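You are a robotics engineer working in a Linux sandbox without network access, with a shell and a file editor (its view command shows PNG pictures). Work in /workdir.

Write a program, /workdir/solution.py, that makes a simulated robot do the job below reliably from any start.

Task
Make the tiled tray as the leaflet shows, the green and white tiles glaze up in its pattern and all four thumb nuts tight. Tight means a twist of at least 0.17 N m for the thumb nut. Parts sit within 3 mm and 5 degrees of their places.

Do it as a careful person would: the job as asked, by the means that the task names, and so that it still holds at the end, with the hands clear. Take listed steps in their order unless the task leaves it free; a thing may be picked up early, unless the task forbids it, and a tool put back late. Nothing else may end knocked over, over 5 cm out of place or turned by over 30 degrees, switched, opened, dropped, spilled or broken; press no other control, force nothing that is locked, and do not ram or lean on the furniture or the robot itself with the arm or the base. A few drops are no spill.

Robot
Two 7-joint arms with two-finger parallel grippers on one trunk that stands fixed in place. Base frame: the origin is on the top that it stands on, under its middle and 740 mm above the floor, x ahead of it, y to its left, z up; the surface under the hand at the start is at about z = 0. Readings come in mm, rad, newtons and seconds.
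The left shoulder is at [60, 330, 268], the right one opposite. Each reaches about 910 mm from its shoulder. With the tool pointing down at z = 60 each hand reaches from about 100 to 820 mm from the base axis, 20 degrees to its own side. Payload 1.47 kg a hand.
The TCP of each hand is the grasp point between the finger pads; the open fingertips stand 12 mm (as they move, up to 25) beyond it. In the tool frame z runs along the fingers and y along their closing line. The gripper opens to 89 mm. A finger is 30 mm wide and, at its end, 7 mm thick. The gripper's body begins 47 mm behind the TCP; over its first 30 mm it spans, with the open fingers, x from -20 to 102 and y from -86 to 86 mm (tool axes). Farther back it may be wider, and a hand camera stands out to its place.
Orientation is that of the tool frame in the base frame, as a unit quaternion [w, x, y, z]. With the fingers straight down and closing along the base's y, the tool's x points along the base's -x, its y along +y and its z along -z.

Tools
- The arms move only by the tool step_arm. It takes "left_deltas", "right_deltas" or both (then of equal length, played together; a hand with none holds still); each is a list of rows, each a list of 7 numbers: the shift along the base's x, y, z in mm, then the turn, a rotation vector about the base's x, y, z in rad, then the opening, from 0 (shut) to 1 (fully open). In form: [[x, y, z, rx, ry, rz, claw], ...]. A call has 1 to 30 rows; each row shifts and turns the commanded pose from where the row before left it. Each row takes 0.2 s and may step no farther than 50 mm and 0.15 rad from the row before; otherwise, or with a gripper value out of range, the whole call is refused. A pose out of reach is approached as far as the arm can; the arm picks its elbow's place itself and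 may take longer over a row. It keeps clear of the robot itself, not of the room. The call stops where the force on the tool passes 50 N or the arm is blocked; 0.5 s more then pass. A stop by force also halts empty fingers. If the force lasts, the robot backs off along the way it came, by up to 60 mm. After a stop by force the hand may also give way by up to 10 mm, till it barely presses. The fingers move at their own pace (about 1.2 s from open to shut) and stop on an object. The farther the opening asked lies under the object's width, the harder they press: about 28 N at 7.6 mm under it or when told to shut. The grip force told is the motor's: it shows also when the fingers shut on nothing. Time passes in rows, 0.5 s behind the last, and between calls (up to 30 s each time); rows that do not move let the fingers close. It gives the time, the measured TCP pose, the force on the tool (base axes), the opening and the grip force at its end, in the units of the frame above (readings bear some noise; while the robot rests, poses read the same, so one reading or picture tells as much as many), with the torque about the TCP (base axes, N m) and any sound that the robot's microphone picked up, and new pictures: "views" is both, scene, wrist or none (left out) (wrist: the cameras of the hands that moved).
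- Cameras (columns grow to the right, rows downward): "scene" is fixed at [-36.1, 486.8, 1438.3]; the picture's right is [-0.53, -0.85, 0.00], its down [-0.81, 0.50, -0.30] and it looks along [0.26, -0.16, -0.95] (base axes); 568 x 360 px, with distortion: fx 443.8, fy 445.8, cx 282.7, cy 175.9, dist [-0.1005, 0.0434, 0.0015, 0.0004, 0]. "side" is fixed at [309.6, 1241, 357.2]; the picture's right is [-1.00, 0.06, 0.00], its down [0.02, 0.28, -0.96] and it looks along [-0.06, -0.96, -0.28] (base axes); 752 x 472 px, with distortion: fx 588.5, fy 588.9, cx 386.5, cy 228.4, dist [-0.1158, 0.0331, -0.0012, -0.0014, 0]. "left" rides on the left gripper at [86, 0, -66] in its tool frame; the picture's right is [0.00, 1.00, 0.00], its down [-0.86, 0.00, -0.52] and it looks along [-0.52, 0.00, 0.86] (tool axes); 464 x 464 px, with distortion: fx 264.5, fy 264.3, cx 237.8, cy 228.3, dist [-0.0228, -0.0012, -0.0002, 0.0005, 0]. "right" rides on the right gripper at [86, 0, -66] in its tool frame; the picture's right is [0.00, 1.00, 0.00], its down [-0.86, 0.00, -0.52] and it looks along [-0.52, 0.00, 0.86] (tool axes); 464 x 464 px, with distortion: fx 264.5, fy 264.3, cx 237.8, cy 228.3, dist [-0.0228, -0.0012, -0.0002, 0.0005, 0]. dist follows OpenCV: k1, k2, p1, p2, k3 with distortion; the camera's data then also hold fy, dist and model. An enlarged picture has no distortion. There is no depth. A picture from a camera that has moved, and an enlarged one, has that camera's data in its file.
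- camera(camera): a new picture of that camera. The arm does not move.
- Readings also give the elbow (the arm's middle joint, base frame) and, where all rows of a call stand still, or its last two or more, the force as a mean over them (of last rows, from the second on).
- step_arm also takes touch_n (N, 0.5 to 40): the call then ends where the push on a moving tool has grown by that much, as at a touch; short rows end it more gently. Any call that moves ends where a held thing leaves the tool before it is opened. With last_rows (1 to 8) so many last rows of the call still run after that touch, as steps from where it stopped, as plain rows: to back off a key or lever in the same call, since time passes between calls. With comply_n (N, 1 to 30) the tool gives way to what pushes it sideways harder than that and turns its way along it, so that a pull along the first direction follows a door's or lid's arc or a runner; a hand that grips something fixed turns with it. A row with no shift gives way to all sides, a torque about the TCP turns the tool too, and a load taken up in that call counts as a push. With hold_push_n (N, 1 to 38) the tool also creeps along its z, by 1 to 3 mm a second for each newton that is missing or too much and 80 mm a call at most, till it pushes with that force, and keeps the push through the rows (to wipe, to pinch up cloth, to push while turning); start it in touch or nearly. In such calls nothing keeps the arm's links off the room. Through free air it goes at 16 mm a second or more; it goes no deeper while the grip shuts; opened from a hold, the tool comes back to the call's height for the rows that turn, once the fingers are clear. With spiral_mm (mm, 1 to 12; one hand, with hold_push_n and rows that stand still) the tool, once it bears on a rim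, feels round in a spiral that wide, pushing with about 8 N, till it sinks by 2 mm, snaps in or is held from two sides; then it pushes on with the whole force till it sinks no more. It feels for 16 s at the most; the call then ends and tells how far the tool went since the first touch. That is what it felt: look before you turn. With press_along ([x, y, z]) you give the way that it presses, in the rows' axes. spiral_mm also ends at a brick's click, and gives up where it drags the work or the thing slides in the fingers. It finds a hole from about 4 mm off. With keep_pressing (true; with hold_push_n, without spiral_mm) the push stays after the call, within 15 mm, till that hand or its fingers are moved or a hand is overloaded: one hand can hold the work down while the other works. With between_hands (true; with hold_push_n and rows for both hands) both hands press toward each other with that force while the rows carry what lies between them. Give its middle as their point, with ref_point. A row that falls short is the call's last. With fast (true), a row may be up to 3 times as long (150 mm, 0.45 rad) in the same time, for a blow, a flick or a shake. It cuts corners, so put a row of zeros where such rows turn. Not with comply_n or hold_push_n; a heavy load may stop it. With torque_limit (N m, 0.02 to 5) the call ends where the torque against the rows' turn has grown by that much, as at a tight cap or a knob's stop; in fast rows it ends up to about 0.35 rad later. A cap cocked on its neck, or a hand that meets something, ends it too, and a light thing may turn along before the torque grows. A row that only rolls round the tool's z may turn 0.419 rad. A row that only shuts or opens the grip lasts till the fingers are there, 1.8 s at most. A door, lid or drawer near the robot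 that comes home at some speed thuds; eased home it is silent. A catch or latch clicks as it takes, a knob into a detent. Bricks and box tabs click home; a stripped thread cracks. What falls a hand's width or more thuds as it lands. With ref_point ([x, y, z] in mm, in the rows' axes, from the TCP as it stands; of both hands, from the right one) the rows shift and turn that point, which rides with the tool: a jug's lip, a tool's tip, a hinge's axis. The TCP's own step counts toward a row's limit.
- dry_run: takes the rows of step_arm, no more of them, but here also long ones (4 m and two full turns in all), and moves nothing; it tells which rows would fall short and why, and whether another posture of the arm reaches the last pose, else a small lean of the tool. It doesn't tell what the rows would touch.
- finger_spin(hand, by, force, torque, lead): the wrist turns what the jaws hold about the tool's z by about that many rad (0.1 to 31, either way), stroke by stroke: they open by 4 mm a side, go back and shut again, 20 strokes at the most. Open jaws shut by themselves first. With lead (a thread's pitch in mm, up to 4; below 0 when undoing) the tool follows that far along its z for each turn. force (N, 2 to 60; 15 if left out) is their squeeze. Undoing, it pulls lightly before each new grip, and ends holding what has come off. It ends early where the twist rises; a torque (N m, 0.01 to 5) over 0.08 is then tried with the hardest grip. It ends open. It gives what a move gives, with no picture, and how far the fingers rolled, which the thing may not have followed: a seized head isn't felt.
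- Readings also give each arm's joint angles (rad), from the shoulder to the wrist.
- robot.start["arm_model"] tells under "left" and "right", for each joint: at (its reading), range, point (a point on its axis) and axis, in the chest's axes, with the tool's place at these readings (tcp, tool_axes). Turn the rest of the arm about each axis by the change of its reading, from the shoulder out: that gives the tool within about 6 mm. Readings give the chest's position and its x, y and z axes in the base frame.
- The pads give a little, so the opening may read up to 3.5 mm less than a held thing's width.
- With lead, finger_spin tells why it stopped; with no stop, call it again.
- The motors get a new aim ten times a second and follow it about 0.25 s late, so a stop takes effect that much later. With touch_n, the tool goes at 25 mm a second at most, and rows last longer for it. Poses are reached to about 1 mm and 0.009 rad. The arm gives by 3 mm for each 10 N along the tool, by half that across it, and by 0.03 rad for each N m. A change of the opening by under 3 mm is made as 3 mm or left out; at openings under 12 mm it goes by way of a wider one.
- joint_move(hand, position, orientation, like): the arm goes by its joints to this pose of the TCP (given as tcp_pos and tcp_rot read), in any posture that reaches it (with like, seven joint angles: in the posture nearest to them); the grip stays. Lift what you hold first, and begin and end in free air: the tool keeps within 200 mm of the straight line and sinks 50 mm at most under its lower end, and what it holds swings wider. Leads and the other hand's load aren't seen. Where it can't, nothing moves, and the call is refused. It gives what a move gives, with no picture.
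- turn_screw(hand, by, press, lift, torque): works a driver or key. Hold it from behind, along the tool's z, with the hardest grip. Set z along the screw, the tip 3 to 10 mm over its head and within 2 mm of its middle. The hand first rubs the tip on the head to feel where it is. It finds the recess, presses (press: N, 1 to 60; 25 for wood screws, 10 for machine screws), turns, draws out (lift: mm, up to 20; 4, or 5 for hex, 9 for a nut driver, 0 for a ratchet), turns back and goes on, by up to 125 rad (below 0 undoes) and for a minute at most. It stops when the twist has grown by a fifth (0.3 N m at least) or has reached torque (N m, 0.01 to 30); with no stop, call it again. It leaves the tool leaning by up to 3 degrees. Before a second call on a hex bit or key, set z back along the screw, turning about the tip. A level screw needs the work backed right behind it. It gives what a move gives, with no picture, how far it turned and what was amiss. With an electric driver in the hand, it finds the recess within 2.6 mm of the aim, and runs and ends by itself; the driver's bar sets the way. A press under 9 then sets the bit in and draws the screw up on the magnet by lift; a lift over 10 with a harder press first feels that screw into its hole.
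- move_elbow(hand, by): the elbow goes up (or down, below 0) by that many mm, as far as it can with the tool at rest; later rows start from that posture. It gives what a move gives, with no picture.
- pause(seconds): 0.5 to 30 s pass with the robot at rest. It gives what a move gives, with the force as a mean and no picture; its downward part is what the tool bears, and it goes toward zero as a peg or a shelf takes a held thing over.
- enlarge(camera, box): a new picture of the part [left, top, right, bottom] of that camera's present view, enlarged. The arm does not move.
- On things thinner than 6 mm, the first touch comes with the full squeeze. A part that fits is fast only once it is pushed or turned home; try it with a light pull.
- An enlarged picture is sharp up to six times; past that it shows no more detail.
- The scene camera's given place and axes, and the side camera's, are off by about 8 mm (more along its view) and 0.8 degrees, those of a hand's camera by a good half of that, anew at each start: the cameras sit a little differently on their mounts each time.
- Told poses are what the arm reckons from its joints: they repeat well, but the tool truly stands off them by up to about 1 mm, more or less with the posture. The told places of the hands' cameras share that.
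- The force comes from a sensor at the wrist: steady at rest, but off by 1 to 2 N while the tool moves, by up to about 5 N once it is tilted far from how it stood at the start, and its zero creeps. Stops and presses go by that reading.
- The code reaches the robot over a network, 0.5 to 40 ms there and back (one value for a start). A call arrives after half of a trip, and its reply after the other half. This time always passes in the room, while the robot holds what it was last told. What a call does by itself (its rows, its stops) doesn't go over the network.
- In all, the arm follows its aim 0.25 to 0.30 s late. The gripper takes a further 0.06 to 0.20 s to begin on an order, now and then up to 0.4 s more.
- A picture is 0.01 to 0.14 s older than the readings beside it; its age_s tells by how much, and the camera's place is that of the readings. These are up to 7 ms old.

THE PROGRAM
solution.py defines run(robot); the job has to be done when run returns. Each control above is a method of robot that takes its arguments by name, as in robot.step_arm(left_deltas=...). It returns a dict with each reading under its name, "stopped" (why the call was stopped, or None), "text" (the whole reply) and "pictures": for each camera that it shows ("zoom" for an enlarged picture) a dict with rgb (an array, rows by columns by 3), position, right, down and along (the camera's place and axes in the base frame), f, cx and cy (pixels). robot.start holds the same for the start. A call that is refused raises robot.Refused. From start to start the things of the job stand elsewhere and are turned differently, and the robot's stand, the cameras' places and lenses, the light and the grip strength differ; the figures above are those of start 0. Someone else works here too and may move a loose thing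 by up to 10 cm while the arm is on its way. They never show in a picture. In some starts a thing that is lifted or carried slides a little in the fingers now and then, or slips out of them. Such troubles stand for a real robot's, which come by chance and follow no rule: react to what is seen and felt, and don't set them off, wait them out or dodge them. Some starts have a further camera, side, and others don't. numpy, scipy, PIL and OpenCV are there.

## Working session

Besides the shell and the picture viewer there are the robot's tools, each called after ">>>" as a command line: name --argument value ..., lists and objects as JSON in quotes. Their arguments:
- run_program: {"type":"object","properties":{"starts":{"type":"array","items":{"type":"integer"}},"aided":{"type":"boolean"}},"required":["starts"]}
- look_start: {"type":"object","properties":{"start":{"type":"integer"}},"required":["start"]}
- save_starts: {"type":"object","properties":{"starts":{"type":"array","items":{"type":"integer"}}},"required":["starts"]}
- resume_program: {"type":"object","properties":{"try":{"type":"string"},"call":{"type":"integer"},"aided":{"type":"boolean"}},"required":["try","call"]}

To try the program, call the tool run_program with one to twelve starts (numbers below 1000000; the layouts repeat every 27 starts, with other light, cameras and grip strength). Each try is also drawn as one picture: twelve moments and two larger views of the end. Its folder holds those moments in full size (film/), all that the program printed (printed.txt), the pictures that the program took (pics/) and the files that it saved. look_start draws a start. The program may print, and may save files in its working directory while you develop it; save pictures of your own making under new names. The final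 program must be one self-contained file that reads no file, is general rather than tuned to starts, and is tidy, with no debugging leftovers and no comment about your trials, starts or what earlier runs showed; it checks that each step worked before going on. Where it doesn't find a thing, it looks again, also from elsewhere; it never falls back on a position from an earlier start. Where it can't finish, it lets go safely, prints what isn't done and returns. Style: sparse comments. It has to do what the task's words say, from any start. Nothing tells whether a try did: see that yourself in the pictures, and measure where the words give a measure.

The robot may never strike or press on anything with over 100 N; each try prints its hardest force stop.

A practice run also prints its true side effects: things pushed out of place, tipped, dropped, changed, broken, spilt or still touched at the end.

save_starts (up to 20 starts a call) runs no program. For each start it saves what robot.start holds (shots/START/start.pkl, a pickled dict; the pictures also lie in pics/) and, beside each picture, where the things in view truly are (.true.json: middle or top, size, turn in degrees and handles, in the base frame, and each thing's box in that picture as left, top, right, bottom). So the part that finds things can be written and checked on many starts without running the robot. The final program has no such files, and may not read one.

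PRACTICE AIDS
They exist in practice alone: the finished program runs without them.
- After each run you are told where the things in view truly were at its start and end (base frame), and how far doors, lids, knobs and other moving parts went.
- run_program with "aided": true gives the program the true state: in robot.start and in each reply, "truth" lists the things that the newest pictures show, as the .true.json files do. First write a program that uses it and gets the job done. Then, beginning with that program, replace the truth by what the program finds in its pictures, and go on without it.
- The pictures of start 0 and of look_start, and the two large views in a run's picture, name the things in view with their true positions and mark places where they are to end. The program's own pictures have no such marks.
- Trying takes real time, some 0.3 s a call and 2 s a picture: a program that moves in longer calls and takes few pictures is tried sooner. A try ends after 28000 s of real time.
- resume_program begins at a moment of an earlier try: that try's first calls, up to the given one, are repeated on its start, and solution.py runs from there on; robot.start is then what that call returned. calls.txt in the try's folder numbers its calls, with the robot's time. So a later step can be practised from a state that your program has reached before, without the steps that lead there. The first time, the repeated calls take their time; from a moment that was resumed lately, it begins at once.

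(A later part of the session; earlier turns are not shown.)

```bash
cd /workdir && cat src/d_rig.py
```

```text
# ---------------------------------------------------------------- moving about and looking

HIGH, SURVEY, CLOSE = 330, 300, 170
MAST_RADIUS, BASE_RADIUS = 42, 65
HOPELESS = 7


def ramp(value, fine, risky):
    """0 on the safe side of fine, 1 at risky, and steeply more beyond."""
    return max((value - fine) / (risky - fine), 0) ** 2


class Rig:
    """Both arms with their cameras: picks safe poses and ways, and keeps the bench up to date."""

    def __init__(self, robot):
        self.robot, self.bench = robot, Bench()
        self.arms = [Arm(robot, 'left'), Arm(robot, 'right')]
        self.aim, self.failed_aims = None, []

    def other(self, arm):
        return self.arms[arm is self.arms[0]]

    def risk(self, arm, T, body, obstacles=()):
        """How risky it is to have the body's points at that tool pose; trouble begins at about 1."""
        points, skeleton = apply(T, body), arm.skeleton(T)
        elbow, wrist, flange = skeleton[[4, 9, 14]]
        span, radius, roll = norm(wrist - arm.shoulder), norm((flange - arm.shoulder)[:2]), abs(arm.polar(T)[3])
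        posts = np.array([[0, 0], self.other(arm).shoulder[:2], arm.shoulder[:2]])
        to_posts = cdist(points[:, :2], posts) - [MAST_RADIUS, BASE_RADIUS, BASE_RADIUS]
        to_mast, to_other = cdist(skeleton[:15, :2], posts[:2]).min(0)
        risk = (ramp(span, 620, 636) + 0.1 * ramp(span, 450, 620) + ramp(radius, 240, 205)
                + ramp(roll, 2.4, 2.95) + 0.01 * roll ** 2
                + ramp(to_posts.min(), 32, 10) + ramp(to_mast, 135, 90) + ramp(to_other, 210, 160)
                + 1.5 * np.log1p(ramp(self.bench.hazard(points), -28, 3))
                + 0.5 * ramp(self.bench.hazard(elbow[None]), -20, 100))
        if obstacles:
            risk += ramp(clearance(points[:len(hand_points(0))] + [0, 0, 3], obstacles), 5, 1.5)
        for failed_arm, aim in self.failed_aims:
            if failed_arm is arm:
                risk += 0.5 * np.exp(-norm(difference(aim, T) / [40, 40, 200, 0.5, 0.5, 0.5]) ** 2)
        return risk

    def effort(self, arm, T):
        return 0.0003 * norm(T[:3, 3] - arm.T[:3, 3]) + 0.03 * abs(arm.polar(T)[3] - arm.present_polar()[3])

    def lifted(self, arm, T):
        """The pose, raised so that the fingers and their load pass over all parts."""
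        skyline = max([STUD_TOP] + [p.top for p in self.bench.parts]) + (8 if arm.load else 20)
        return raised(T, max(skyline - apply(T, arm.outfit())[:, 2].min(), 0))

    def route(self, arm, target):
        """Poses on a way round the shoulder to the target, by a detour if that is safer."""
        start, end, body = arm.present_polar(), arm.polar(target), arm.outfit()

        def through(*corners, step=60, turn=0.3):
            poses = []
            for a, b in zip(corners, corners[1:]):
                d = b - a
                length, angle = norm([d[0], max(a[0], b[0]) * d[1], d[2]]), abs(d[1] + d[3]) + norm(d[4:])
                poses += [arm.from_polar(*p) for p in np.linspace(a, b, int(max(length / step, angle / turn)) + 2)[1:]]
            return poses

        def rating(*corners):
            risks = [self.risk(arm, T, body) for T in through(*corners)]
            return max(max(risks) - unavoidable, 0) + 0.03 * sum(risks) + 0.004 * len(risks), corners

        unavoidable = max(self.risk(arm, T, body) for T in (arm.T, target))
        ways = [rating(start, end)]
        if ways[0][0] > 0.3 + 0.1 * unavoidable:
            middle = (start + end) / 2
            ways += [rating(start, np.r_[via, 0, 0], end) for via in itertools.product(
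                (250, 340, 430, 520, 610), (start[1], middle[1], end[1]),
                (middle[2], max(start[2], end[2], 200)), (start[3], end[3]))]
        return through(*cheapest(ways)[1], step=32 if arm.load else 46, turn=0.14)

    def rise(self, arm):
        target = self.lifted(arm, arm.T)
        if target[2, 3] > arm.T[2, 3] + 2:
            arm.line(target, 16)

    def make_way(self, arm, poses):
        """Takes the other arm away if it is near those poses of this one."""
        other = self.other(arm)
        busy = np.vstack([np.r_[arm.skeleton(T), apply(T, arm.outfit()[::9] * 0.6)] for T in poses[::-3]])

        def crowding(T):
            return ramp(cdist(other.skeleton(T)[3:], busy).min(), 270, 190)

        if crowding(other.T) > 0.15:
            outward, roll = np.sign(other.shoulder[1]), np.clip(other.present_polar()[3], -1.3, 1.3)
            parks = [other.from_polar(radius, outward * bearing, HIGH, roll)
                     for radius in (250, 340) for bearing in np.arange(-0.6, 1.9, 0.3)]
            _, park = cheapest((2 * crowding(T) + self.risk(other, T, other.outfit()) - 0.03 * outward * other.polar(T)[1], T)
                               for T in parks)
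            if crowding(park) < crowding(other.T) - 0.1:
                self.rise(other)
                other.follow(self.route(other, park))

    def travel(self, arm, target, gap=None):
        self.aim = arm, target
        self.rise(arm)
        poses = self.route(arm, self.lifted(arm, target))
        self.make_way(arm, poses)
        arm.follow(poses, [arm.gap if gap is None else gap] * len(poses))

    def look_at(self, point, height, arms=None, roll=None):
        """A picture of that point from above, taken with about that roll of the wrist."""
        options = []
        for arm in arms or [arm for arm in self.arms if not arm.load]:
            for yaw, slant in itertools.product(np.arange(16) * PI / 8, (0.45, 0.65, 0.85)):
                T = tool_pose(*point[:2], height, yaw + yaw_of(arm.T)) @ pose(x=slant * (height + 66) - 86)
                unwanted = self.effort(arm, T) if roll is None else 0.3 * (arm.polar(T)[3] - roll) ** 2
                options.append((self.risk(arm, T, outfit(FULL_GAP)) + unwanted + ramp(slant, 0.45, 0.8), arm, T))
        risk, arm, T = cheapest(options)
        self.travel(arm, T, None if arm.load else FULL_GAP)
        if risk < 0.5 and not arm.load and norm(arm.reading('joint angles')[[2, 4]] / [1.2, 0.7]) > 1:
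            arm.unwind()
        return arm.look()

    def study(self, view):
        sure = self.bench.refresh(view)
        self.bench.chart(view)
        return sure

    def glance(self):
        self.bench.chart(View(self.robot.camera(camera='scene')['pictures']['scene']), 20)

    def find_board(self):
        bench = self.bench
        bench.board = bench.board or Part('board', pose())
        for roll in (None, 0, 1.5, -1.5, None, 0):
            point, _ = bench.lead(['board'])
            view = self.look_at(point, SURVEY, roll=roll)
            if bench.find_tray(view, point):
                return
            bench.chart(view)
            self.glance()
        raise Mishap('the board was not found')

    def relocate_tray(self, arms=None):
        for roll in (None, 1.5, -1.5):
            near = self.bench.board.centre
            if self.bench.find_tray(self.look_at(near, SURVEY, arms, roll), near):
                return
        self.glance()
        self.find_board()

    def calibrate(self, arm):
        board = Part('board', self.bench.board.T)
        side = np.copysign(1, arm.present_polar()[3])
        views = [self.look_at(board.centre, height, [arm], side * roll)
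                 for height, roll in ((SURVEY, 1.9), (SURVEY, 0), (SURVEY, -1.9), (CLOSE, -1.2))]
        error, support = fit_mount(views, board)
        if support < 0.55:
            raise Mishap(f'the {arm.name} camera could not be calibrated')
        arm.error, arm.calibrated = error, True
        self.bench.move_tray(board.T)
        for view in views:
            self.study(view)

    def take_stock(self, kinds=KIT, looks=6):
        """Looks around till all parts of those kinds are known."""
        for _ in range(looks):
            known = [p.kind for p in self.bench.parts + [arm.load for arm in self.arms] if p]
            missing = [kind for kind in kinds if known.count(kind) < KIT[kind]]
            if not missing:
                return
            point, searched = self.bench.lead(missing)
            self.study(self.look_at(point, (SURVEY, CLOSE)[searched % 2], roll=(None, 1.7, -1.7, 0, None)[searched % 5]))

    def survey(self):
        if not all(arm.calibrated for arm in self.arms):
            self.glance()
            for arm in self.arms:
                arm.line(raised(arm.T, HIGH - arm.T[2, 3]))
                self.bench.chart(arm.look())
            self.find_board()
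        for arm in sorted(self.arms, key=lambda arm: arm is not self.aim[0]):
            if not arm.calibrated:
                self.glance()
                self.calibrate(arm)
        self.glance()
        self.take_stock(looks=10)
```

```bash
cd /workdir && cat src/e_job.py
```

```text
# ---------------------------------------------------------------- the job

THREAD, STROKE, TIGHT = 5.6, 2.05, 0.25
FINGERTIPS = {'long rail': 6, 'short rail': 11, 'white tile': 2, 'green tile': 2, 'thumb nut': 6}


class Step:
    """A part's place on the board, where along it the fingers hold it, and how far off its place it is laid down."""

    def __init__(self, half_turn, kind, place, hold=0, offset=(0, 0)):
        self.kind, self.hold = kind, hold
        self.place = pose(yaw=half_turn * PI) @ pose(*place)
        self.laid = self.place @ pose(*offset)


STEPS = [Step(half_turn, *row) for row in [
    ('long rail', (0, -86.6, BOARD_TOP, 0), -38, (0, 0.6)),
    ('white tile', (-25.6, -25.2, BOARD_TOP, -PI / 2), 20),
    ('green tile', (-50.7, 50.9, BOARD_TOP, PI), 44, (43, 0)),
    ('green tile', (-76.0, -25.3, BOARD_TOP, PI / 2), 0, (0, 13)),
    ('short rail', (111.6, 0, BOARD_TOP, PI / 2), -14, (0, 0.6)),
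    ('thumb nut', (111, 86, RAIL_TOP, 0)),
    ('thumb nut', (111, -86, RAIL_TOP, 0)),
] for half_turn in (0, 1)]


def turns(kind):
    """The turns that leave a part of that kind looking the same."""
    return np.arange(12) * PI / 6 if kind == 'thumb nut' else (0, PI)


def grip_for(kind, shift=0.0, lean=0.0):
    """The tool's pose in the part's frame."""
    tips = max(FINGERTIPS[kind], 2 + 15 * abs(np.sin(lean)))
    return tool_pose(shift, 0, tips, 0) @ twist([0, 0, 0, 0, lean, 0]) @ pose(z=-tip_reach(size_of(kind)[1]))


def all_grips(kind):
    """Every grip that can carry the part, with how much less it is liked than the plain one."""
    end = size_of(kind)[0] / 2 - 11
    ways = itertools.product({0, -0.35 * end, 0.35 * end, -0.7 * end, 0.7 * end}, (0, -0.25, 0.25, -0.45, 0.45))
    return sorted([(0.006 * abs(shift) + 1.2 * abs(lean), grip_for(kind, shift, lean)) for shift, lean in ways],
                  key=lambda way: way[0])


class Assembly(Rig):
    def __init__(self, robot):
        super().__init__(robot)
        self.tight = set()

    def misplacement(self, step, part):
        """How far the part is off its place, in mm or in half degrees of turn, whichever is more."""
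        off = inv(self.bench.board.T @ step.place) @ part.T
        return max(norm(off[:2, 3]), np.degrees(abs(wrap(yaw_of(off), PI))) * 0.7)

    # ------------------------------------------------------------ choosing grips

    def placings(self, step):
        """The ways to put the part in: risk, arm, grip, and the part's turn on its place."""
        body = outfit(size_of(step.kind)[1] + 8)
        for arm, turn in itertools.product(self.arms, turns(step.kind)):
            grip = grip_for(step.kind, step.hold * (np.cos(turn) if 'tile' in step.kind else 1))
            T = self.bench.board.T @ step.laid @ pose(yaw=turn) @ grip
            rolls = np.linspace(0, STROKE, 4) if step.kind == 'thumb nut' else [0]
            yield max(self.risk(arm, T @ pose(yaw=roll), body) for roll in rolls), arm, grip, turn

    def picking(self, arm, part, grip):
        """The risk of taking the part with that grip, and the best way to do it."""
        others, options = [p for p in self.bench.parts if p is not part], [(HOPELESS, None)]
        for (dislike, play), turn in itertools.product(((0, 9), (0.15, 4)), turns(part.kind)):
            if dislike < cheapest(options)[0]:
                T, gap = part.T @ pose(yaw=turn) @ grip, part.size[1] + 2 * play
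                risk = max(self.risk(arm, T, outfit(gap), others), self.risk(arm, T @ pose(z=-70), outfit(gap)))
                options.append((risk + dislike + 0.3 * self.effort(arm, T), (arm, part, grip, turn, gap)))
        return cheapest(options)

    def any_picking(self, part):
        options = [(HOPELESS, None)]
        for (dislike, grip), arm in itertools.product(all_grips(part.kind), self.arms):
            if dislike < cheapest(options)[0]:
                risk, way = self.picking(arm, part, grip)
                options.append((risk + dislike, way))
        return cheapest(options)

    def free_spot(self, arm, takers, keep_off):
        """The tool's pose that lays its load on bare table where one of the takers can pick it up."""
        bench, kind, size = self.bench, arm.load.kind, arm.load.size
        room, body = bench.room(keep_off), arm.outfit()
        spine = np.outer(np.linspace(-0.5, 0.5, 7), [size[0] - size[1], 0, 0])
        spots = []
        for cell in bench.cells[::3, ::3][room[::3, ::3] > size[1] / 2 + 22]:
            reach = [norm((cell - a.shoulder)[:2]) for a in (arm, takers[0][0])]
            rough = 0.0006 * norm(cell - arm.T[:3, 3]) + ramp(max(reach), 560, 720) + ramp(min(reach), 290, 200)
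            for yaw in np.arange(12) * PI / 6 if rough < 2 else []:
                T = pose(*cell[:2], 0, yaw_of(arm.T) + yaw)
                margin = bench.read(room, apply(T, spine)).min() - size[1] / 2
                if margin > 22:
                    spots.append((rough + 0.4 * ramp(margin, 45, 22) + 0.02 * abs(wrap(yaw)), T))
        options = [(HOPELESS, None)]
        for rough, T in sorted(spots, key=lambda spot: spot[0])[:1500]:
            if rough + 0.15 < cheapest(options)[0]:
                risk = rough + self.risk(arm, T @ inv(arm.grasp), body)
                if risk < cheapest(options)[0]:
                    taking = min(self.picking(taker, Part(kind, T), grip)[0] for taker, grip in takers)
                    options.append((risk + taking, T @ inv(arm.grasp)))
        return cheapest(options)[1]

    # ------------------------------------------------------------ handling

    def pick(self, arm, part, grip, turn, gap):
        bench = self.bench
        part.T = part.T @ pose(yaw=turn)
        self.travel(arm, part.T @ grip @ pose(z=-70), gap)
        view = arm.look()
        if part not in self.study(view) and (part not in bench.loose or colour_match(view, part, bench.parts)[0] < 0.8):
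            if part in bench.loose or len(bench.known(part.kind)) < KIT[part.kind]:
                bench.forget(part)
            raise Mishap(f'the {part.kind} is no longer where it was')
        bench.settle(part)
        target = part.T @ grip
        arm.line(target @ pose(z=-34))
        arm.line(target @ pose(z=-22))
        if arm.touch(target, 0, 4, 4) > 2:
            raise Mishap(f'the fingers found no room beside the {part.kind}')
        if abs(arm.grip(part.size[1] - 10) - part.size[1] + 0.5) > 3:
            raise Mishap(f'the fingers missed the {part.kind}')
        bench.loose.remove(part)
        arm.load, arm.grasp = part, inv(grip)
        self.rise(arm)
        if not arm.holds():
            raise Mishap(f'the {part.kind} slipped out of the fingers')

    def gauge_load(self, arm):
        """Measures how the load sits in the fingers; gives the picture."""
        view, part = arm.look(), arm.load
        if not arm.holds():
            raise Mishap(f'the {part.kind} slipped out of the fingers')
        freedom = [3, 1, 2, 0.002, 0.05, 0.002] if part.material == BRASS else [8, 1, 3, 0.005, 0.1, 0.01]
        trials = [(0.45, part.T)]
        for reach in (3, 6, 12):
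            if cheapest(trials)[0] > 0.12:
                part.T = trials[0][1]
                doubt = 1 - fit([view], [part], self.bench.parts, freedom, reach).support
                trials.append((doubt + 0.01 * norm(difference(trials[0][1], part.T)), part.T))
        part.T = cheapest(trials)[1]
        arm.grasp = inv(view.tool) @ part.T
        return view

    def release(self, arm, play):
        part, arm.load = arm.load, None
        T = arm.T @ arm.grasp
        part.T = pose(*T[:3, 3], yaw_of(T))
        arm.grip(part.size[1] + 2 * play)
        return part

    def set_aside(self, arm, takers=None, keep_off=()):
        self.gauge_load(arm)
        target = self.free_spot(arm, takers or [(arm, grip_for(arm.load.kind))], keep_off)
        if target is None:
            raise Mishap(f'there is no room to put the {arm.load.kind} down')
        self.travel(arm, target)
        arm.line(raised(target, 16))
        arm.touch(target, 6, 1.5)
        self.bench.loose.append(self.release(arm, 8))
        self.bench.settle(self.bench.loose[-1])
        self.rise(arm)

    def move_aside(self, part, takers=None, keep_off=()):
        _, way = self.any_picking(part)
        if not way:
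            raise Mishap(f'neither hand can take the {part.kind}')
        self.pick(*way)
        self.set_aside(way[0], takers, keep_off)

    def drag(self, part, goal):
        """Slides a tile or the board to the goal by pressing the spread fingertips on it."""
        gap, press, spread, quarters = (56, 1.7, 0, (1, 3)) if part.is_tile else (FULL_GAP, 5, 40, range(4))
        motion, options = goal @ inv(part.T), []
        for arm, u, v, quarter in itertools.product(self.arms, {-spread, 0, spread}, {-spread, 0, spread}, quarters):
            T = part.T @ tool_pose(u, v, part.size[2] + tip_reach(gap), quarter * PI / 2)
            rails = [p for p in self.bench.tray if p.material == WOOD]
            risk = max(self.risk(arm, T, outfit(gap), rails), self.risk(arm, motion @ T, outfit(gap)))
            options.append((risk + self.effort(arm, T) + 0.003 * np.hypot(u, v), arm, T))
        _, arm, T = cheapest(options)
        self.travel(arm, T, gap)
        self.make_way(arm, [motion @ T])
        arm.line(raised(T, 6), 16)
        if abs(arm.touch(T, 4, 0.7)) > 3:
            raise Mishap(f'the {part.kind} is not at the height that was expected')
        arm.shift(z=-press)
        arm.line(motion @ arm.T, 3, 0.02)
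        self.rise(arm)

    # ------------------------------------------------------------ the steps

    def position_tray(self):
        """Slides the board to where the hands can work on it, if it lies awkwardly."""
        bench = self.bench
        start, outline = bench.board.T, bench.board.points(20)
        steps = [step for step in STEPS if step not in bench.placed]

        def sweep(shift):
            return [Part('board', pose(*shift * share) @ start) for share in (0.25, 0.5, 0.75, 1)]

        def in_the_way(shift, parts, margin=8):
            return [p for p in parts if clearance(p.points(20), sweep(shift)) < margin]

        def awkwardness(shift):
            bench.move_tray(pose(*shift) @ start)
            risks = [cheapest(self.placings(step))[0] for step in steps]
            bench.move_tray(start)
            return max(risks) + 0.2 * sum(risks)

        options = [(awkwardness(np.zeros(2)), None)]
        for shift in sorted(np.mgrid[-180:181:30, -180:181:30].reshape(2, -1).T, key=norm)[1:]:
            trouble = 0.7 + 0.005 * norm(shift)
            if trouble < cheapest(options)[0] and not in_the_way(shift, [p for p in bench.loose if p.is_tile], 25):
                trouble += 0.4 * len(in_the_way(shift, bench.loose)) + ramp(bench.hazard(outline + [*shift, 0]), -40, -10)
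                if trouble + 0.2 < cheapest(options)[0]:
                    options.append((trouble + awkwardness(shift), shift))
        shift = cheapest(options)[1]
        if shift is not None:
            while blockers := in_the_way(shift, bench.loose):
                self.move_aside(blockers[0], keep_off=sweep(shift))
            self.drag(bench.board, pose(*shift) @ start)
            bench.move_tray(pose(*shift) @ start)
            self.inspect()

    def clear_site(self, step):
        site = Part(step.kind, self.bench.board.T @ step.laid)
        needed = np.vstack([site.points(8), apply(site.T @ grip_for(step.kind, step.hold), outfit(site.size[1] + 10))])
        while blockers := [p for p in self.bench.loose if clearance(needed, [p]) < 5]:
            self.move_aside(blockers[0])

    def fetch(self, step):
        """Picks up a part for the step, first passing it on if no one grip can both take and place it."""
        for _ in range(3):
            if not self.bench.lying(step.kind):
                self.take_stock([step.kind], 10)
            parts, placings = self.bench.lying(step.kind), sorted(self.placings(step), key=lambda way: way[0])
            if not parts:
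                raise Mishap(f'no {step.kind} was found')
            if placings[0][0] > HOPELESS:
                raise Mishap(f"neither hand reaches the {step.kind}'s place")
            options = []
            for arm in self.arms:
                for (risk, _, grip, turn), part in itertools.product([w for w in placings if w[1] is arm][:2], parts):
                    pick_risk, way = self.picking(arm, part, grip)
                    options.append((risk + pick_risk, way, turn))
            risk, way, turn = cheapest(options)
            relay = placings[0][0] + 0.9
            if risk > relay:
                relay_risk, relay_part = cheapest((self.any_picking(p)[0], p) for p in parts)
                if risk > relay + relay_risk or not way:
                    self.move_aside(relay_part, [placings[0][1:3]])
                    continue
            self.pick(*way)
            return way[0], turn
        raise Mishap(f'the {step.kind} could not be taken in a way that suits its place')

    def line_up(self, arm, site):
        """Looks at load and tray together; gives the tool's pose that puts the load on the site."""
        beside = pose(*-30 * unit(site[:2, 3])) @ site @ pose(x=-16 * (arm.load.material == WOOD))
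        self.travel(arm, self.bench.board.T @ beside @ inv(arm.grasp))
        if not self.bench.track(self.gauge_load(arm)):
            self.relocate_tray([arm])
            self.travel(arm, self.bench.board.T @ beside @ inv(arm.grasp))
            self.bench.track(self.gauge_load(arm), least=0.5)
        target = self.bench.board.T @ site @ inv(arm.grasp)
        fingers = apply(raised(target, 3), outfit(arm.load.size[1] + 4))
        if tilt_of(target) > 0.2 or clearance(fingers, self.bench.tray) < 0:
            raise Mishap(f'the {arm.load.kind} has slid too far in the fingers')
        return target

    def seat(self, arm, step, target):
        """Lowers a rail or tile, feeling for the way in; True if it went all the way down."""
        for radius in (0, 0.8) if arm.load.is_tile else (0, 0.8, 1.4, 2.0, 1.4):
            if radius:
                arm.circle(radius)
            if arm.touch(target, 3, 1.2) < 3.5:
                self.gauge_load(arm)
                if arm.load.top < step.place[2, 3] + arm.load.size[2] + 4:
                    if not arm.load.is_tile:
                        arm.shift(*1.6 * unit(arm.load.centre - self.bench.board.centre)[:2])
                    return True
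        return False

    def start_thread(self, arm, target):
        """Sets the nut on the stud and gives it a first turn; True if it then withstands a light pull."""
        weight = arm.reading('contact_force')[2]
        if arm.touch(target, -2, 0.5, 2) > STUD_TOP - RAIL_TOP + 3:
            return False
        arm.shift(z=-0.7)
        nut = arm.T @ arm.grasp
        arm.follow([nut @ pose(z=-a / (2 * PI), yaw=-a) @ inv(arm.grasp) for a in np.linspace(0, STROKE, 15)[1:]])
        for pull, back in ((2.2, 1.5), (1.8, 3.3)):
            arm.shift(z=pull)
            if weight - arm.reading('contact_force')[2] > 1.3:
                arm.shift(z=-back)
                return True
        return False

    def put_in(self, step):
        bench = self.bench
        arm, turn = self.fetch(step)
        site = step.laid @ pose(yaw=turn)
        for offset in ((0, 0), (0, 0), (0, 1), (0.9, -0.5), (-0.9, -0.5)):
            target = self.line_up(arm, site @ pose(*offset))
            arm.line(self.lifted(arm, target), 10)
            arm.hover(target, STUD_TOP + 4 - step.place[2, 3])
            if self.start_thread(arm, target) if step.kind == 'thumb nut' else self.seat(arm, step, target):
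                part = bench.placed[step] = self.release(arm, 3 if 'tile' in step.kind else 4)
                if not part.is_tile:
                    part.T = raised(bench.board.T @ step.place, THREAD * (part.material == BRASS))
                return arm, bench.board.T @ site
        raise Mishap(f'the {step.kind} does not go into its place')

    def tighten(self, step, arm=None, site=None):
        """Runs the nut down with quick strokes, and tightens it with ones that feel the torque."""
        nut, grip = self.bench.placed[step], grip_for(step.kind)
        shut, free = 16, 29
        if arm:
            start = site @ grip
            arm.roll_to(raised(start, 3))
        else:
            _, arm, _, turn = cheapest(self.placings(step))
            start = self.bench.board.T @ step.place @ pose(yaw=turn) @ grip
            self.travel(arm, start, free + 6)
            arm.line(raised(start, 5), 5)
        arm.line(start)
        arm.grip(shut)
        arc = [pose(z=a / (2 * PI), yaw=a) for a in np.linspace(0, STROKE, 6)]
        stroke, gaps = arc[1:] + arc[::-1] + arc[:1], [shut] * 5 + [free] * 6 + [shut]
        for _ in range(int((nut.T[2, 3] - RAIL_TOP - 1.3) * PI / STROKE)):
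            if abs(arm.reading('opening') - 2 * NUT_RADIUS) > 3:
                raise Mishap('the fingers lost the thumb nut')
            nut.T = raised(nut.T, -STROKE / PI)
            if not arm.follow([arm.T @ T for T in stroke * 2], gaps * 2, torque_limit=0.12):
                break
        for _ in range(24):
            if abs(wrap(yaw_of(arm.T) - yaw_of(start))) > 0.1:
                arm.grip(max(free, arm.gap))
                arm.roll_to(start)
            if arm.spin(STROKE, TIGHT):
                nut.T = self.bench.board.T @ step.place
                self.tight.add(step)
                return
        raise Mishap('the thumb nut does not get tight')

    def inspect(self):
        """Measures where the tiles lie in the tray, and checks that nothing is missing from it."""
        bench = self.bench
        doubtful = list(bench.placed.values())
        for roll in (None, 1.6, -1.6):
            view = self.look_at(bench.board.centre, CLOSE, roll=roll)
            if not bench.track(view):
                self.relocate_tray()
                continue
            doubtful = [part for part in doubtful if not bench.confirm(view, part)]
            self.study(view)
            if not doubtful:
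                return
        for part in doubtful:
            if colour_match(view, part, bench.parts)[0] < 0.5:
                bench.forget(part)
                raise Mishap(f'a {part.kind} is not in its place')

    def slide_home(self, step):
        tile, home = self.bench.placed[step], self.bench.board.T @ step.place
        tile.T = pose(*tile.T[:2, 3], BOARD_TOP, yaw_of(tile.T))
        goal = home @ pose(yaw=PI * (home[:2, 0] @ tile.T[:2, 0] < 0))
        self.drag(tile, goal)
        tile.T = goal

    def true_up(self):
        for allowed in (1.4, 1.6, 1.8, 2.0, 2.2, 2.4):
            self.inspect()
            errors = [(-self.misplacement(step, tile), step)
                      for step, tile in self.bench.placed.items() if 'tile' in step.kind]
            error, step = cheapest(errors + [(0, None)])
            if -error < allowed:
                return
            self.slide_home(step)
        raise Mishap(f'a {step.kind} does not slide to its place')

    def build(self, steps):
        for step in steps:
            hand = ()
            if step not in self.bench.placed:
                self.tight.discard(step)
                if not any('tile' in done.kind for done in self.bench.placed):
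                    self.position_tray()
                self.clear_site(step)
                hand = self.put_in(step)
                if step.kind == 'green tile':
                    self.slide_home(step)
            if step.kind == 'thumb nut' and step not in self.tight:
                self.tighten(step, *hand)
        self.true_up()

    # ------------------------------------------------------------ mishaps

    def free_hands(self):
        for arm in self.arms:
            if arm.load and not arm.holds():
                arm.load.T = arm.T @ arm.grasp
                self.bench.forget(arm.load)
                arm.load = None
            if not arm.load and arm.reading('grasp_force') > 4:
                arm.grip(min(arm.reading('opening') + 8, FULL_GAP))
            self.rise(arm)
        for arm in self.arms:
            if arm.load:
                self.set_aside(arm)

    def insist(self, action, *arguments, attempts=8):
        self.failed_aims = []
        for attempt in range(attempts):
            try:
                if attempt:
                    self.free_hands()
                    if all(arm.calibrated for arm in self.arms):
                        self.inspect()
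                        self.take_stock()
                return action(*arguments)
            except (Mishap, self.robot.Refused):
                if attempt == attempts - 1:
                    raise
                self.failed_aims += [self.aim] if self.aim else []

    def withdraw(self):
        try:
            self.free_hands()
        finally:
            for arm in self.arms:
                if arm.load:
                    arm.line(raised(arm.T, -arm.T[2, 3]), 3, touch_n=3)
                    self.release(arm, 6)
                arm.line(raised(arm.T, max(CLOSE - arm.T[2, 3], 0)))


def run(robot):
    job = Assembly(robot)
    try:
        job.insist(job.survey, attempts=4)
        for count in range(1, len(STEPS) + 1):
            job.insist(job.build, STEPS[:count])
    except (Mishap, robot.Refused) as trouble:
        left = [step.kind for step in STEPS if step not in (job.tight if step.kind == 'thumb nut' else job.bench.placed)]
        print(f'The tray is not finished: {trouble}. Still to be fitted: {", ".join(left) or "nothing"}.')
    try:
        job.withdraw()
    except (Mishap, robot.Refused) as trouble:
        print(f'The hands may not be clear: {trouble}.')
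```

```bash
cd /workdir && cat dev/wrap.py; echo ------; cat dev/build.sh; echo -----; cat dev/lg; echo -----; cat dev/tv.py; echo ----; cat dev/t7.py; echo ----; cat dev/mkres.py; echo; cat dev/ed.py; ls runs | tail -30; nproc
```

```text
import pickle, traceback, sys, os, zlib, base64
np.set_printoptions(precision=1, suppress=True, linewidth=220)
DEV = dict(skip_tighten=False, steps=None, out='out.txt')
class Spy:
    def __init__(s, robot):
        s.r, s.start, s.Refused, s.rec, s.clock, s.truth, s.snaps = robot, robot.start, robot.Refused, [], 0, None, {}
        s.states = {}
        if DEV.get('state'): s.start = {**s.start, **DEV['state']['start']}
    def __getattr__(s, name):
        def call(**k):
            try: r = getattr(s.r, name)(**k)
            except s.Refused as e:
                s.rec.append((name, k, str(e))); P('REFUSED', name, str(e)[:300]); raise
            s.rec.append((name, k, r)); s.clock = r.get('clock', s.clock)
            if name == 'camera': s.truth = r.get('truth')
            st = r.get('stopped')
            if st and 'as much as was asked' not in st: P('STOP', name, st[:160])
            for key in r:
                if ' hand ' in key or (key == 'sound' and r[key]): P('KEY', key, r[key])
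            return r
        return call
DEPTH = [0]
def P(*a): print('%4d %4.0f' % (len(SPY.rec), SPY.clock), ' ' * DEPTH[0], *a, file=OUT, flush=True)
def fT(T):
    e = np.degrees([yaw_of(T), tilt_of(T)])
    return '(%.1f,%.1f,%.1f|%.1f%s)' % (*T[:3, 3], e[0], ' t%.1f' % e[1] if e[1] > .3 else '')
def F(a):
    if isinstance(a, Arm): return a.name[0].upper()
    if isinstance(a, Part): return ''.join(w[0] for w in a.kind.split()) + fT(a.T)
    if isinstance(a, Step): return 'S%d' % STEPS.index(a)
    if isinstance(a, View): return 'view'
    if isinstance(a, np.ndarray) and a.shape == (4, 4): return fT(a)
    if isinstance(a, (list, tuple)): return '[' + ' '.join(F(x) for x in (a if len(a) < 5 else a[-1:])) + ']'
    if isinstance(a, float): return '%.2f' % a
    return str(a)[:40]
def trace(cls, name, before=True, after=False, extra=None):
    f = getattr(cls, name)
    def g(self, *a, **k):
        if before: P(name, *map(F, a), *[F(v) for v in k.values()])
        DEPTH[0] += 1; del FITS[:]
        try: r = f(self, *a, **k)
        except Mishap as e:
            if not getattr(e, 'told', 0): P('MISHAP', e); e.told = 1; MISHAPS.append('%d:%s' % (len(SPY.rec), e))
            raise
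        finally: DEPTH[0] -= 1
        if after: P(name, *([] if before else map(F, a[:2])), '->', F(r), extra(self, *a) if extra else '')
        return r
    setattr(cls, name, g)
FITS, MISHAPS = [], []
_fit = fit
def fit(*a):
    r = _fit(*a); FITS.append('%.2f/%.2f/%.2f' % r[:3]); return r
_fm = fit_mount
def fit_mount(*a):
    E, s = _fm(*a); P('mount', difference(np.eye(4), E) * [1, 1, 1, 1000, 1000, 1000], '%.2f' % s, F(a[1]), err(a[1])); return E, s
def err(p):
    T = [t for t in SPY.truth or [] if t['name'].endswith(p.kind)]
    if not T: return ''
    t = min(T, key=lambda t: norm(t['centre'] - p.centre)); d = p.centre - t['centre']
    return 'err%s%s%s' % (d[:2] if p.kind == 'board' else d, '' if 'nut' in p.kind else '%.1f' % wrap(np.degrees(yaw_of(p.T)) - t['yaw'], 180), ' TILT%d' % t['tilt'] if t['tilt'] else '')
_look = Arm.look
def look(arm):
    v = _look(arm); b = JOB.bench
    SPY.snaps[len(SPY.rec)] = dict(name=arm.name, error=arm.error, mount=arm.mount, opening=float(arm.reading('opening')), table=arm.table,
        load=arm.load and (arm.load.kind, arm.load.T), tray=[(p.kind, p.T) for p in b.tray], loose=[(p.kind, p.T) for p in b.loose])
    return v
Arm.look = look
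_init = Assembly.__init__
def init(self, robot):
    global JOB
    _init(self, robot); JOB = self
    if DEV.get('state'): restore(self, DEV['state'])
def state(j):
    b = j.bench; pp = lambda p: (p.kind, p.T)
    return zlib.compress(pickle.dumps(dict(arms=[dict(error=a.error, mount=a.mount, table=a.table, gap=a.gap, calibrated=True) for a in j.arms],
        bench=dict(empty=b.empty, depth=b.depth.astype(np.float32), seen=b.seen, top=b.top, unsearched=b.unsearched), board=pp(b.board),
        start={'arm_model': SPY.start['arm_model'], 'pictures': {h: {k: v for k, v in SPY.start['pictures'][h].items() if k != 'rgb'} for h in ('left', 'right')}},
        placed={STEPS.index(s): pp(p) for s, p in b.placed.items()}, loose=[pp(p) for p in b.loose], tight=[STEPS.index(s) for s in j.tight])))
def restore(j, s):
    b = j.bench; vars(b).update(s['bench']); b.board = Part(*s['board']); b.loose = [Part(*p) for p in s['loose']]
    b.placed = {STEPS[i]: Part(*p) for i, p in s['placed'].items()}; j.tight = {STEPS[i] for i in s['tight']}
    for a, d in zip(j.arms, s['arms']): vars(a).update(d)
    j.survey = lambda: None
_build = Assembly.build
def build(j, steps):
    if DEV.get('state') and len(steps) <= len(DEV['state']['placed']): return
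    if len(MISHAPS) > DEV.get('cap', 99): raise RuntimeError('cap')
    SPY.states[len(SPY.rec)] = state(j); P('BUILD', len(steps) - 1); return _build(j, steps)
Assembly.build = build
Assembly.__init__ = init
_refresh = Bench.refresh
def refresh(b, view):
    old = list(b.loose); r = _refresh(b, view)
    for p in old:
        if p not in b.loose: P('- gone', F(p), err(p))
    for p in b.loose:
        if p not in old: P('+ new', F(p), err(p))
    return r
Bench.refresh = refresh
_route = Rig.route
def route(j, arm, T):
    r = _route(j, arm, T); b = arm.outfit(); k = [j.risk(arm, t, b) for t in r[::-2]]; p = arm.polar(T)
    P('go', F(arm), fT(T), 'r%.0f roll%.1f rows%d risk %.2f max %.2f q35 %s elb %.0f' % (p[0], p[3], len(r), k[0], max(k), arm.reading('joint angles')[[2, 4]], norm(arm.reading('elbow') - arm.joints(arm.T)[1]))); return r
Rig.route = route
def hand(a, *_): return 'F%s %s open%.1f' % (a.reading('contact_force'), 'dev%s' % (difference(_[0], a.T)[[0, 1, 5]] * [1, 1, 1000]) if _ and np.ndim(_[0]) else '', a.reading('opening'))
for n in 'pick set_aside move_aside drag put_in tighten inspect relocate_tray calibrate find_board free_hands'.split(): trace(Assembly, n)
trace(Arm, 'touch', False, True, hand); trace(Arm, 'spin', False, True, hand)
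trace(Arm, 'unwind', False, True, lambda a: '%s %s' % (a.reading('joint angles'), fT(a.T))); trace(Arm, 'circle')
trace(Assembly, 'gauge_load', False, True, lambda j, a: '%s grasp%s %s' % (FITS, fT(DOWN @ a.grasp), err(a.load)))
trace(Assembly, 'start_thread', False, True, lambda j, a, *_: hand(a))
trace(Bench, 'track', False, True, lambda b, *_: '%s %s %s' % (FITS, F(b.board), err(b.board)))
trace(Bench, 'confirm', False, True, lambda b, v, p: '%s rel%s %s' % (FITS, fT(inv(b.board.T) @ p.T), err(p)))
trace(Bench, 'forget')
_tighten = Assembly.tighten
def tighten(j, step, *a):
    if DEV['skip_tighten'] and STEPS.index(step) not in DEV.get('but', ()): j.tight.add(step)
    else: return _tighten(j, step, *a)
Assembly.tighten = tighten
_run = run
def run(robot):
    global SPY, OUT
    SPY, OUT, t = Spy(robot), open(DEV['out'], 'w'), time.time()
    if DEV['steps']: del STEPS[DEV['steps']:]
    try: _run(SPY)
    except Exception:
        P(traceback.format_exc()); print(traceback.format_exc()[-250:])
    finally:
        if DEV['out'] == 'out.txt': pickle.dump((SPY.start, SPY.rec, SPY.snaps), open('rec.pkl', 'wb')); pickle.dump(SPY.states, open('states.pkl', 'wb'))
        print('sim %.0f real %.0f cpu %.0f placed %d tight %d' % (SPY.clock, time.time() - t, time.process_time(), len(JOB.bench.placed), len(JOB.tight)), ' | '.join(m.replace('the ', '') for m in MISHAPS)[:300])
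------
#!/bin/bash
cd /workdir; cat src/[a-z]_*.py > dev/sol.py; python3 -m py_compile dev/sol.py || exit 1
if [ "$1" = final ]; then cp dev/sol.py solution.py; else cat dev/sol.py dev/wrap.py "$@" > solution.py; fi; python3 -m py_compile solution.py
-----
#!/bin/bash
# lg RUN from to [extra grep -v]
awk -v a=$2 -v b=$3 '$1>=a && $1<=b' /workdir/runs/${1/_/_start}/out.txt | grep -v "confirm.*True\|inspect\|BUILD${4:+\|$4}" | sed 's/  */ /g; s/ view//g; s/^ *\([0-9]*\) [0-9]* /\1 /; s/out of reach, approached as far as the arm can//; s/; the commanded pose.*//' | cut -c1-${W:-170}
-----
import sys,pickle,time,glob
from sol import *
from show import sheet
np.set_printoptions(precision=2,suppress=True,linewidth=200)
PAL=np.array([[0,0,0],[200,140,150],[240,220,150],[170,100,40],[255,255,0],[0,140,0],[255,255,255],[60,60,160]],np.uint8)
def draw(v,parts,others=(),sc=2,lab=False,tag=''):
    im=cv2.resize(PAL[v.labels] if lab else v.rgb.clip(0,255).astype(np.uint8),None,fx=sc,fy=sc,interpolation=cv2.INTER_CUBIC)
    for p in parts:
        e=find_edges(v,p,[*parts,*others,*([v.load] if v.load else [])],1.2)
        if not len(e.points): continue
        r=misfit([e]); sl=np.maximum(1.3,.6*v.focal[0]/norm(e.points-v.eye,axis=1))
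        for q,f in zip(v.project(e.points),e.found&(abs(r)<sl)):
            cv2.circle(im,tuple(int(a) for a in ((q+.5)*sc*4-2)),5,(0,0,255) if f else (255,0,0),-1,cv2.LINE_AA,2)
    cv2.putText(im,str(tag),(3,18),0,.6,(0,0,255),2)
    return im
def six(T): return np.r_[T[:3,3],np.degrees(Rotation.from_matrix(T[:3,:3]).as_euler('xyz'))]
@lru_cache(2)
def load(run): return pickle.load(open(f'/workdir/runs/{run.replace("_","_start")}/rec.pkl','rb'))
def snap(run,i):
    _,rec,snaps=load(run); i=min(snaps,key=lambda k:abs(k-i-.1)); s=snaps[i]; r=rec[i-1][2]
    v=View(r['pictures'][s['name']],s['error'],s['table']); v.tool=v.told@inv(s['mount']); v.hide_fingers(s['opening'],1.5)
    v.load=s['load'] and Part(*s['load']); v.truth=r.get('truth'); b=Bench(); tray=[Part(*p) for p in s['tray']]
    if tray: b.board,b.placed=tray[0],dict(enumerate(tray[1:]))
    b.loose=[Part(*p) for p in s['loose'] if p[0]!='rest']
    return v,b
if __name__=='__main__':
    # tv.py cols scale run:i[flags] ...   flags: l labels, n no marks, t track first
    ims=[]
    for a in sys.argv[3:]:
        if ':' in a: run,a=a.split(':')
        i=int(a.rstrip('lnt')); v,b=snap(run,i)
        if 't' in a: print(a,b.track(v))
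        ims.append(draw(v,[] if 'n' in a else b.tray+b.loose+([v.load] if v.load else []),sc=float(sys.argv[2]),lab='l' in a,tag=run+':'+a))
    sheet(ims,int(sys.argv[1]))
----
from tv import *
# tile and tray accuracy in inspect views, rails snapped
for run in sys.argv[1:]:
    snaps=load(run)[2]; B=[];Tl={}; nf=0
    for i in sorted(snaps)[:260]:
        s=snaps[i]
        if s['load'] or len(s['tray'])<4: continue
        v,b=snap(run,i)
        if abs(v.tool[2,3]-170)>3: continue
        for p in b.placed.values():
            if 'rail' in p.kind: p.T=min([b.board.T@s.place for s in STEPS if s.kind==p.kind],key=lambda T:norm(T[:3,3]-p.centre))
        if not b.track(v): nf+=1; continue
        def err(p):
            t=min([t for t in v.truth if t['name'].endswith(p.kind)],key=lambda t:norm(t['centre']-p.centre)); return np.r_[(p.centre-t['centre'])[:2],wrap(np.degrees(yaw_of(p.T))-t['yaw'],180)]
        B.append(err(b.board))
        for p in b.placed.values():
            if p.is_tile: Tl.setdefault(p.kind,[]).append(np.r_[err(p),i] if b.confirm(v,p) else np.full(4,np.nan))
    print(run,len(B),nf,'board',np.mean(B,0),np.std(B,0),abs(np.array(B)).max(0))
    for k,x in Tl.items(): x=np.array(x); print('  ',k,len(x),np.isnan(x[:,0]).sum(),np.nanmean(x,0)[:3],np.nanstd(x,0)[:3],x[np.nanargmax(norm(x[:,:2],axis=1))])
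----
# mkres.py RUN CALL -> dev/res.py ; resume at the printed call
import sys,pickle,base64
S=pickle.load(open('/workdir/runs/%s/states.pkl'%sys.argv[1].replace('_','_start'),'rb')); i=max(k for k in S if k<=int(sys.argv[2])); print('call',i)
open('/workdir/dev/res.py','w').write("DEV['state']=pickle.loads(zlib.decompress(base64.b64decode(%r)))\n"%base64.b64encode(S[i]))

import re
class Ed:
    def __init__(s,f): s.f=f if '/' in f else __import__('glob').glob(f'/workdir/src/{f}_*.py')[0]; s.t=open(s.f).read()
    def r(s,a,b):
        assert s.t.count(a)==1,(s.f,s.t.count(a),a); s.t=s.t.replace(a,b); return s
    def d(s,name,new=''):
        """replace a def or class by name"""
        m=list(re.finditer(r'^( *)(?:@.*\n *)?(?:def|class) %s\b.*\n(?:(?:\1 +.*)?\n)*?(?=\n*(?:\Z| {0,4}\S))'%name,s.t,re.M))
        assert len(m)==1,(name,len(m)); a=m[0].start(); ind=len(m[0].group(1)); L=s.t[a:].split('\n'); i=2 if L[0].strip().startswith('@') else 1
        while i<len(L) and (not L[i].strip() or len(L[i])-len(L[i].lstrip())>ind): i+=1
        j=i
        while not L[j-1].strip(): j-=1
        s.t=s.t[:a]+(new.strip('\n')+'\n'+'\n'.join(L[j:]) if new else '\n'.join(L[i:])); return s
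    def w(s): open(s.f,'w').write(s.t if s.t.endswith('\n') else s.t+'\n')
005_start13
006_start13
007_start13
008_start13
009_start23
009_start5
010_start23
010_start5
011_start12
011_start13
011_start16
011_start19
011_start22
011_start6
012_start13
012_start4
013_start1
013_start13
013_start4
014_start13
015_start1
015_start10
015_start13
015_start2
015_start21
015_start25
015_start4
015_start9
f_start13
f_start4
2
```

```bash
cd /workdir && ls runs/015_start4 && dev/lg 015_4 385 545 "touch" | cut -c1-150 | head -130
```

```text
calls.txt
film
film.png
out.txt
pics
printed.txt
rec.pkl
solution.py
states.pkl
386 track -> True ['0.95/0.58/0.10'] b(288.8,105.7,0.0|-79.7) err[ 0.8 -0.3]-0.7
386 put_in S9
386 pick R sr(387.4,-122.9,-0.1|92.3) (-14.0,0.0,36.4|-0.0) 3.14 36.00
386 go R (386.8,-108.9,106.3|-87.7) r395 roll1.0 rows7 risk 0.01 max 0.04 q35 [ 0.6 -0.1] elb 30
393 go R (303.8,190.7,81.4|-169.7) r575 roll-1.0 rows12 risk 0.02 max 0.02 q35 [0.3 0. ] elb 1
395 gauge_load R -> ['0.83/0.53/0.12', '0.83/0.53/0.12', '0.83/0.53/0.12'] grasp(13.1,-0.1,-37.7|-0.3 t1.4) err[ 0.8 -0.1 1.2]-0.0 TILT1
395 track -> True ['0.96/0.16/0.22'] b(290.0,105.5,0.0|-79.5) err[ 2. -0.5]-0.5
401 gauge_load R -> ['0.75/0.30/0.44', '0.75/0.30/0.44', '0.75/0.30/0.44'] grasp(12.9,0.0,-36.7|-0.5 t2.0) err[0.7 0.4 1.4]-0.7
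404 go R (309.8,109.2,170.0|-169.3) r505 roll-0.9 rows4 risk 0.01 max 0.01 q35 [ 0.3 -0.2] elb 33
406 track -> True ['1.00/0.44/0.11'] b(289.3,105.9,0.0|-79.7) err[ 1.3 -0.1]-0.7
406 put_in S10
406 pick R tn(167.7,-29.0,-0.0|48.8) (0.0,0.0,31.4|-0.0) 2.62 40.00
406 go R (167.7,-29.0,101.3|-161.2) r320 roll-0.9 rows5 risk 0.01 max 0.01 q35 [ 0.3 -0.1] elb 14
408 forget tn(167.7,-29.0,-0.0|-161.2)
408 MISHAP the thumb nut is no longer where it was
408 free_hands
408 go R (308.4,112.5,170.0|-160.9) r507 roll-0.7 rows5 risk 0.01 max 0.20 q35 [0.4 0.2] elb 32
410 track -> True ['1.00/0.43/0.11'] b(289.4,105.9,0.0|-79.7) err[ 1.4 -0.1]-0.7
410 + new tn(169.2,-28.4,0.0|45.0) err[0.2 1.6 0. ]
410 put_in S10
410 pick R tn(459.3,-166.4,-0.0|127.4) (0.0,0.0,31.4|-0.0) 1.05 40.00
410 go R (459.3,-166.4,101.3|-172.6) r431 roll-0.3 rows9 risk 0.00 max 0.01 q35 [ 0.3 -0.1] elb 16
417 go R (371.5,32.1,76.4|-49.7) r478 roll1.4 rows15 risk 0.02 max 0.02 q35 [ 0. -0.] elb 1
419 gauge_load R -> ['1.00/0.69/0.96'] grasp(0.1,-0.1,-31.7|0.0) err[ 0.4 -0.1 0.3]
419 track -> True ['0.99/0.11/0.72'] b(289.9,105.4,0.0|-79.7) err[ 1.9 -0.6]-0.7
429 start_thread R (394.5,11.7,61.7|-49.7) -> True F[-1.6 -0.2 -2.8] open21.3
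430 tighten S10 R (394.5,11.7,30.0|-49.7)
440 spin 2.05 0.25 -> False F[ 0. 0.5 -0.1] open32.9
442 spin 2.05 0.25 -> False F[0.3 0.6 0.3] open32.9
444 spin 2.05 0.25 -> False F[ 0.3 0.3 -0.2] open32.5
446 spin 2.05 0.25 -> False F[ 0.3 0.4 -0.1] open32.5
448 spin 2.05 0.25 -> False F[0.5 0.3 0. ] open32.5
450 spin 2.05 0.25 -> False F[-0.1 0.4 0.1] open32.9
452 STOP finger_spin the twist at the wrist rose to the torque asked for
452 spin 2.05 0.25 -> True F[0.1 0.6 0.1] open33.6
453 go R (283.2,124.4,170.0|-70.4) r506 roll0.8 rows4 risk 0.01 max 0.01 q35 [ 0.4 -0.1] elb 28
455 track -> True ['0.97/0.47/0.10'] b(289.3,105.1,0.0|-79.7) err[0.3 0.1]-0.7
455 put_in S11
455 pick R tn(531.4,-71.6,0.1|-174.3) (0.0,0.0,31.4|-0.0) 0.00 40.00
455 go R (531.4,-71.6,101.4|-174.3) r538 roll-0.4 rows17 risk 0.11 max 0.11 q35 [ 0.6 -0.2] elb 32
462 go R (207.1,178.9,85.4|-79.7) r530 roll0.5 rows20 risk 0.00 max 0.00 q35 [ 0.3 -0.2] elb 31
462 go L (340.6,522.0,330.0|-178.8) r340 roll-0.6 rows7 risk 0.00 max 0.00 q35 [-0.5 -0.4] elb 170
465 gauge_load R -> ['1.00/0.69/0.95'] grasp(0.2,-0.1,-30.7|0.0) err[-0.3 0. -0.1]
465 track -> True ['0.76/0.31/0.21'] b(288.9,104.4,0.0|-79.8) err[-0.1 -0.6]-0.8
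475 start_thread R (184.6,198.6,60.7|-79.8) -> True F[-1.8 -1.5 -0.3] open21.7
477 go R (308.2,98.5,170.0|163.0) r495 roll-1.3 rows4 risk 0.02 max 0.02 q35 [ 0.3 -0.2] elb 26
479 track -> True ['0.97/0.42/0.09'] b(289.1,105.4,0.0|-79.6) err[0.1 0.4]-0.6
479 put_in S12
479 pick R tn(168.3,-28.8,0.0|45.0) (0.0,0.0,31.4|-0.0) 2.62 40.00
479 go R (168.3,-28.8,101.4|-165.0) r320 roll-1.0 rows5 risk 0.01 max 0.02 q35 [ 0.2 -0. ] elb 8
481 forget tn(168.3,-28.8,0.0|-165.0)
481 MISHAP the thumb nut is no longer where it was
481 free_hands
481 go R (308.6,110.6,170.0|-165.1) r506 roll-0.8 rows5 risk 0.01 max 0.20 q35 [0.3 0.1] elb 25
483 track -> True ['0.99/0.40/0.11'] b(289.2,105.2,0.0|-79.6) err[0.2 0.2]-0.6
483 confirm tn(184.7,199.0,35.6|100.4) -> False ['0.00/0.00/15.00'] rel(-111.0,-86.0,35.6|180.0) err[0.7 1. 0.6]
483 + new tn(168.3,-29.1,0.0|175.5) err[-0.7 0.9 0. ]
483 go L (303.2,119.8,170.0|-133.9) r321 roll1.5 rows16 risk 0.02 max 0.02 q35 [-0.3 -0.1] elb 52
483 go R (400.0,-330.0,330.0|134.4) r340 roll-0.8 rows14 risk 0.01 max 0.01 q35 [ 0.2 -0. ] elb 11
486 track -> True ['0.95/0.46/0.08'] b(288.7,104.9,0.0|-79.5) err[-0.3 -0.1]-0.5
486 put_in S12
486 pick L tn(168.3,-29.1,0.0|175.5) (0.0,0.0,31.4|-0.0) 5.76 40.00
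486 go L (168.3,-29.1,101.4|145.5) r375 roll0.7 rows11 risk 0.00 max 0.02 q35 [0.6 0.4] elb 95
493 go L (238.0,6.7,91.0|160.5) r369 roll0.7 rows3 risk 0.01 max 0.01 q35 [0.9 0.1] elb 27
495 gauge_load L -> ['1.00/0.68/0.96'] grasp(-0.5,0.3,-31.5|0.0 t0.5) err[-0.5 -0.5 0.3] TILT1
495 track -> True ['0.96/0.15/0.22'] b(289.5,104.5,0.0|-79.4) err[ 0.5 -0.5]-0.4
505 start_thread L (224.8,-19.9,61.5|160.6 t0.5) -> True F[ 0. 0.1 -4.2] open21.3
507 go L (281.1,86.1,170.0|65.6) r329 roll-1.2 rows4 risk 0.01 max 0.01 q35 [0.9 0.1] elb 19
509 track -> True ['0.98/0.46/0.08'] b(288.8,105.5,0.0|-79.4) err[-0.2 0.5]-0.4
509 put_in S13
509 move_aside tn(476.6,47.2,-0.1|79.4) [[L (0.0,0.0,31.4|-0.0)]]
509 pick L tn(476.6,47.2,-0.1|79.4) (-11.0,0.0,31.4|-0.0 t25.8) 5.76 40.00
509 go L (449.6,15.7,94.3|49.4 t25.8) r501 roll-1.6 rows6 risk 0.03 max 0.03 q35 [0.6 0.3] elb 86
516 set_aside L [[L (0.0,0.0,31.4|-0.0)]] []
517 gauge_load L -> ['0.82/0.72/2.23', '0.82/0.72/2.23', '0.57/0.78/2.38'] grasp(-3.5,0.3,-32.8|-0.0 t25.1) err[-0.8 -1.2 1.1]
517 go L (463.3,-58.3,90.8|49.5 t25.1) r560 roll-1.5 rows4 risk 0.03 max 0.03 q35 [ 0.7 -0.9] elb 79
517 go R (298.8,-403.9,330.0|117.0) r250 roll-0.8 rows3 risk 0.67 max 0.67 q35 [-0.3 -0.1] elb 44
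523 pick L tn(475.0,-44.4,0.0|49.1) (0.0,0.0,31.4|-0.0) 0.52 40.00
523 go L (475.0,-44.4,101.4|79.1) r559 roll-1.0 rows7 risk 0.02 max 0.03 q35 [ 0.7 -0.9] elb 91
530 STOP step_arm stopped in row 4 (left hand): the held thing left the tool
530 MISHAP the part slipped out of the fingers
530 free_hands
530 forget tn(475.7,-42.9,59.7|79.2)
531 go L (285.0,85.7,170.0|79.1) r332 roll-0.9 rows6 risk 0.01 max 0.57 q35 [ 0.8 -0.5] elb 98
533 track -> True ['0.97/0.46/0.09'] b(288.9,105.5,0.0|-79.3) err[-0.1 0.5]-0.3
533 go R (525.7,-120.1,300.0|117.0) r511 roll-1.5 rows10 risk 0.04 max 0.04 q35 [-0.3 -0.2] elb 94
535 + new tn(474.2,-42.7,-0.0|107.2) err[ 0.2 1.3 -0. ]
535 put_in S13
535 pick L tn(474.2,-42.7,-0.0|107.2) (0.0,0.0,31.4|-0.0) 1.05 40.00
535 go L (474.2,-42.7,101.3|167.2) r557 roll0.5 rows12 risk 0.01 max 0.09 q35 [0.8 0.5] elb 132
535 go R (400.0,-330.0,330.0|105.5) r340 roll-1.3 rows6 risk 0.02 max 0.02 q35 [ 0. -0.] elb 1
543 go L (339.2,203.8,91.0|-139.3) r306 roll1.1 rows14 risk 0.01 max 0.11 q35 [2.1 0.8] elb 147
545 gauge_load L -> ['1.00/0.69/0.93'] grasp(-0.7,0.4,-33.0|-0.0) err[0.6 0.2 1.4]
545 track -> True ['0.86/0.30/0.17'] b(288.5,105.1,0.0|-79.5) err[-0.5 0.1]-0.5
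```

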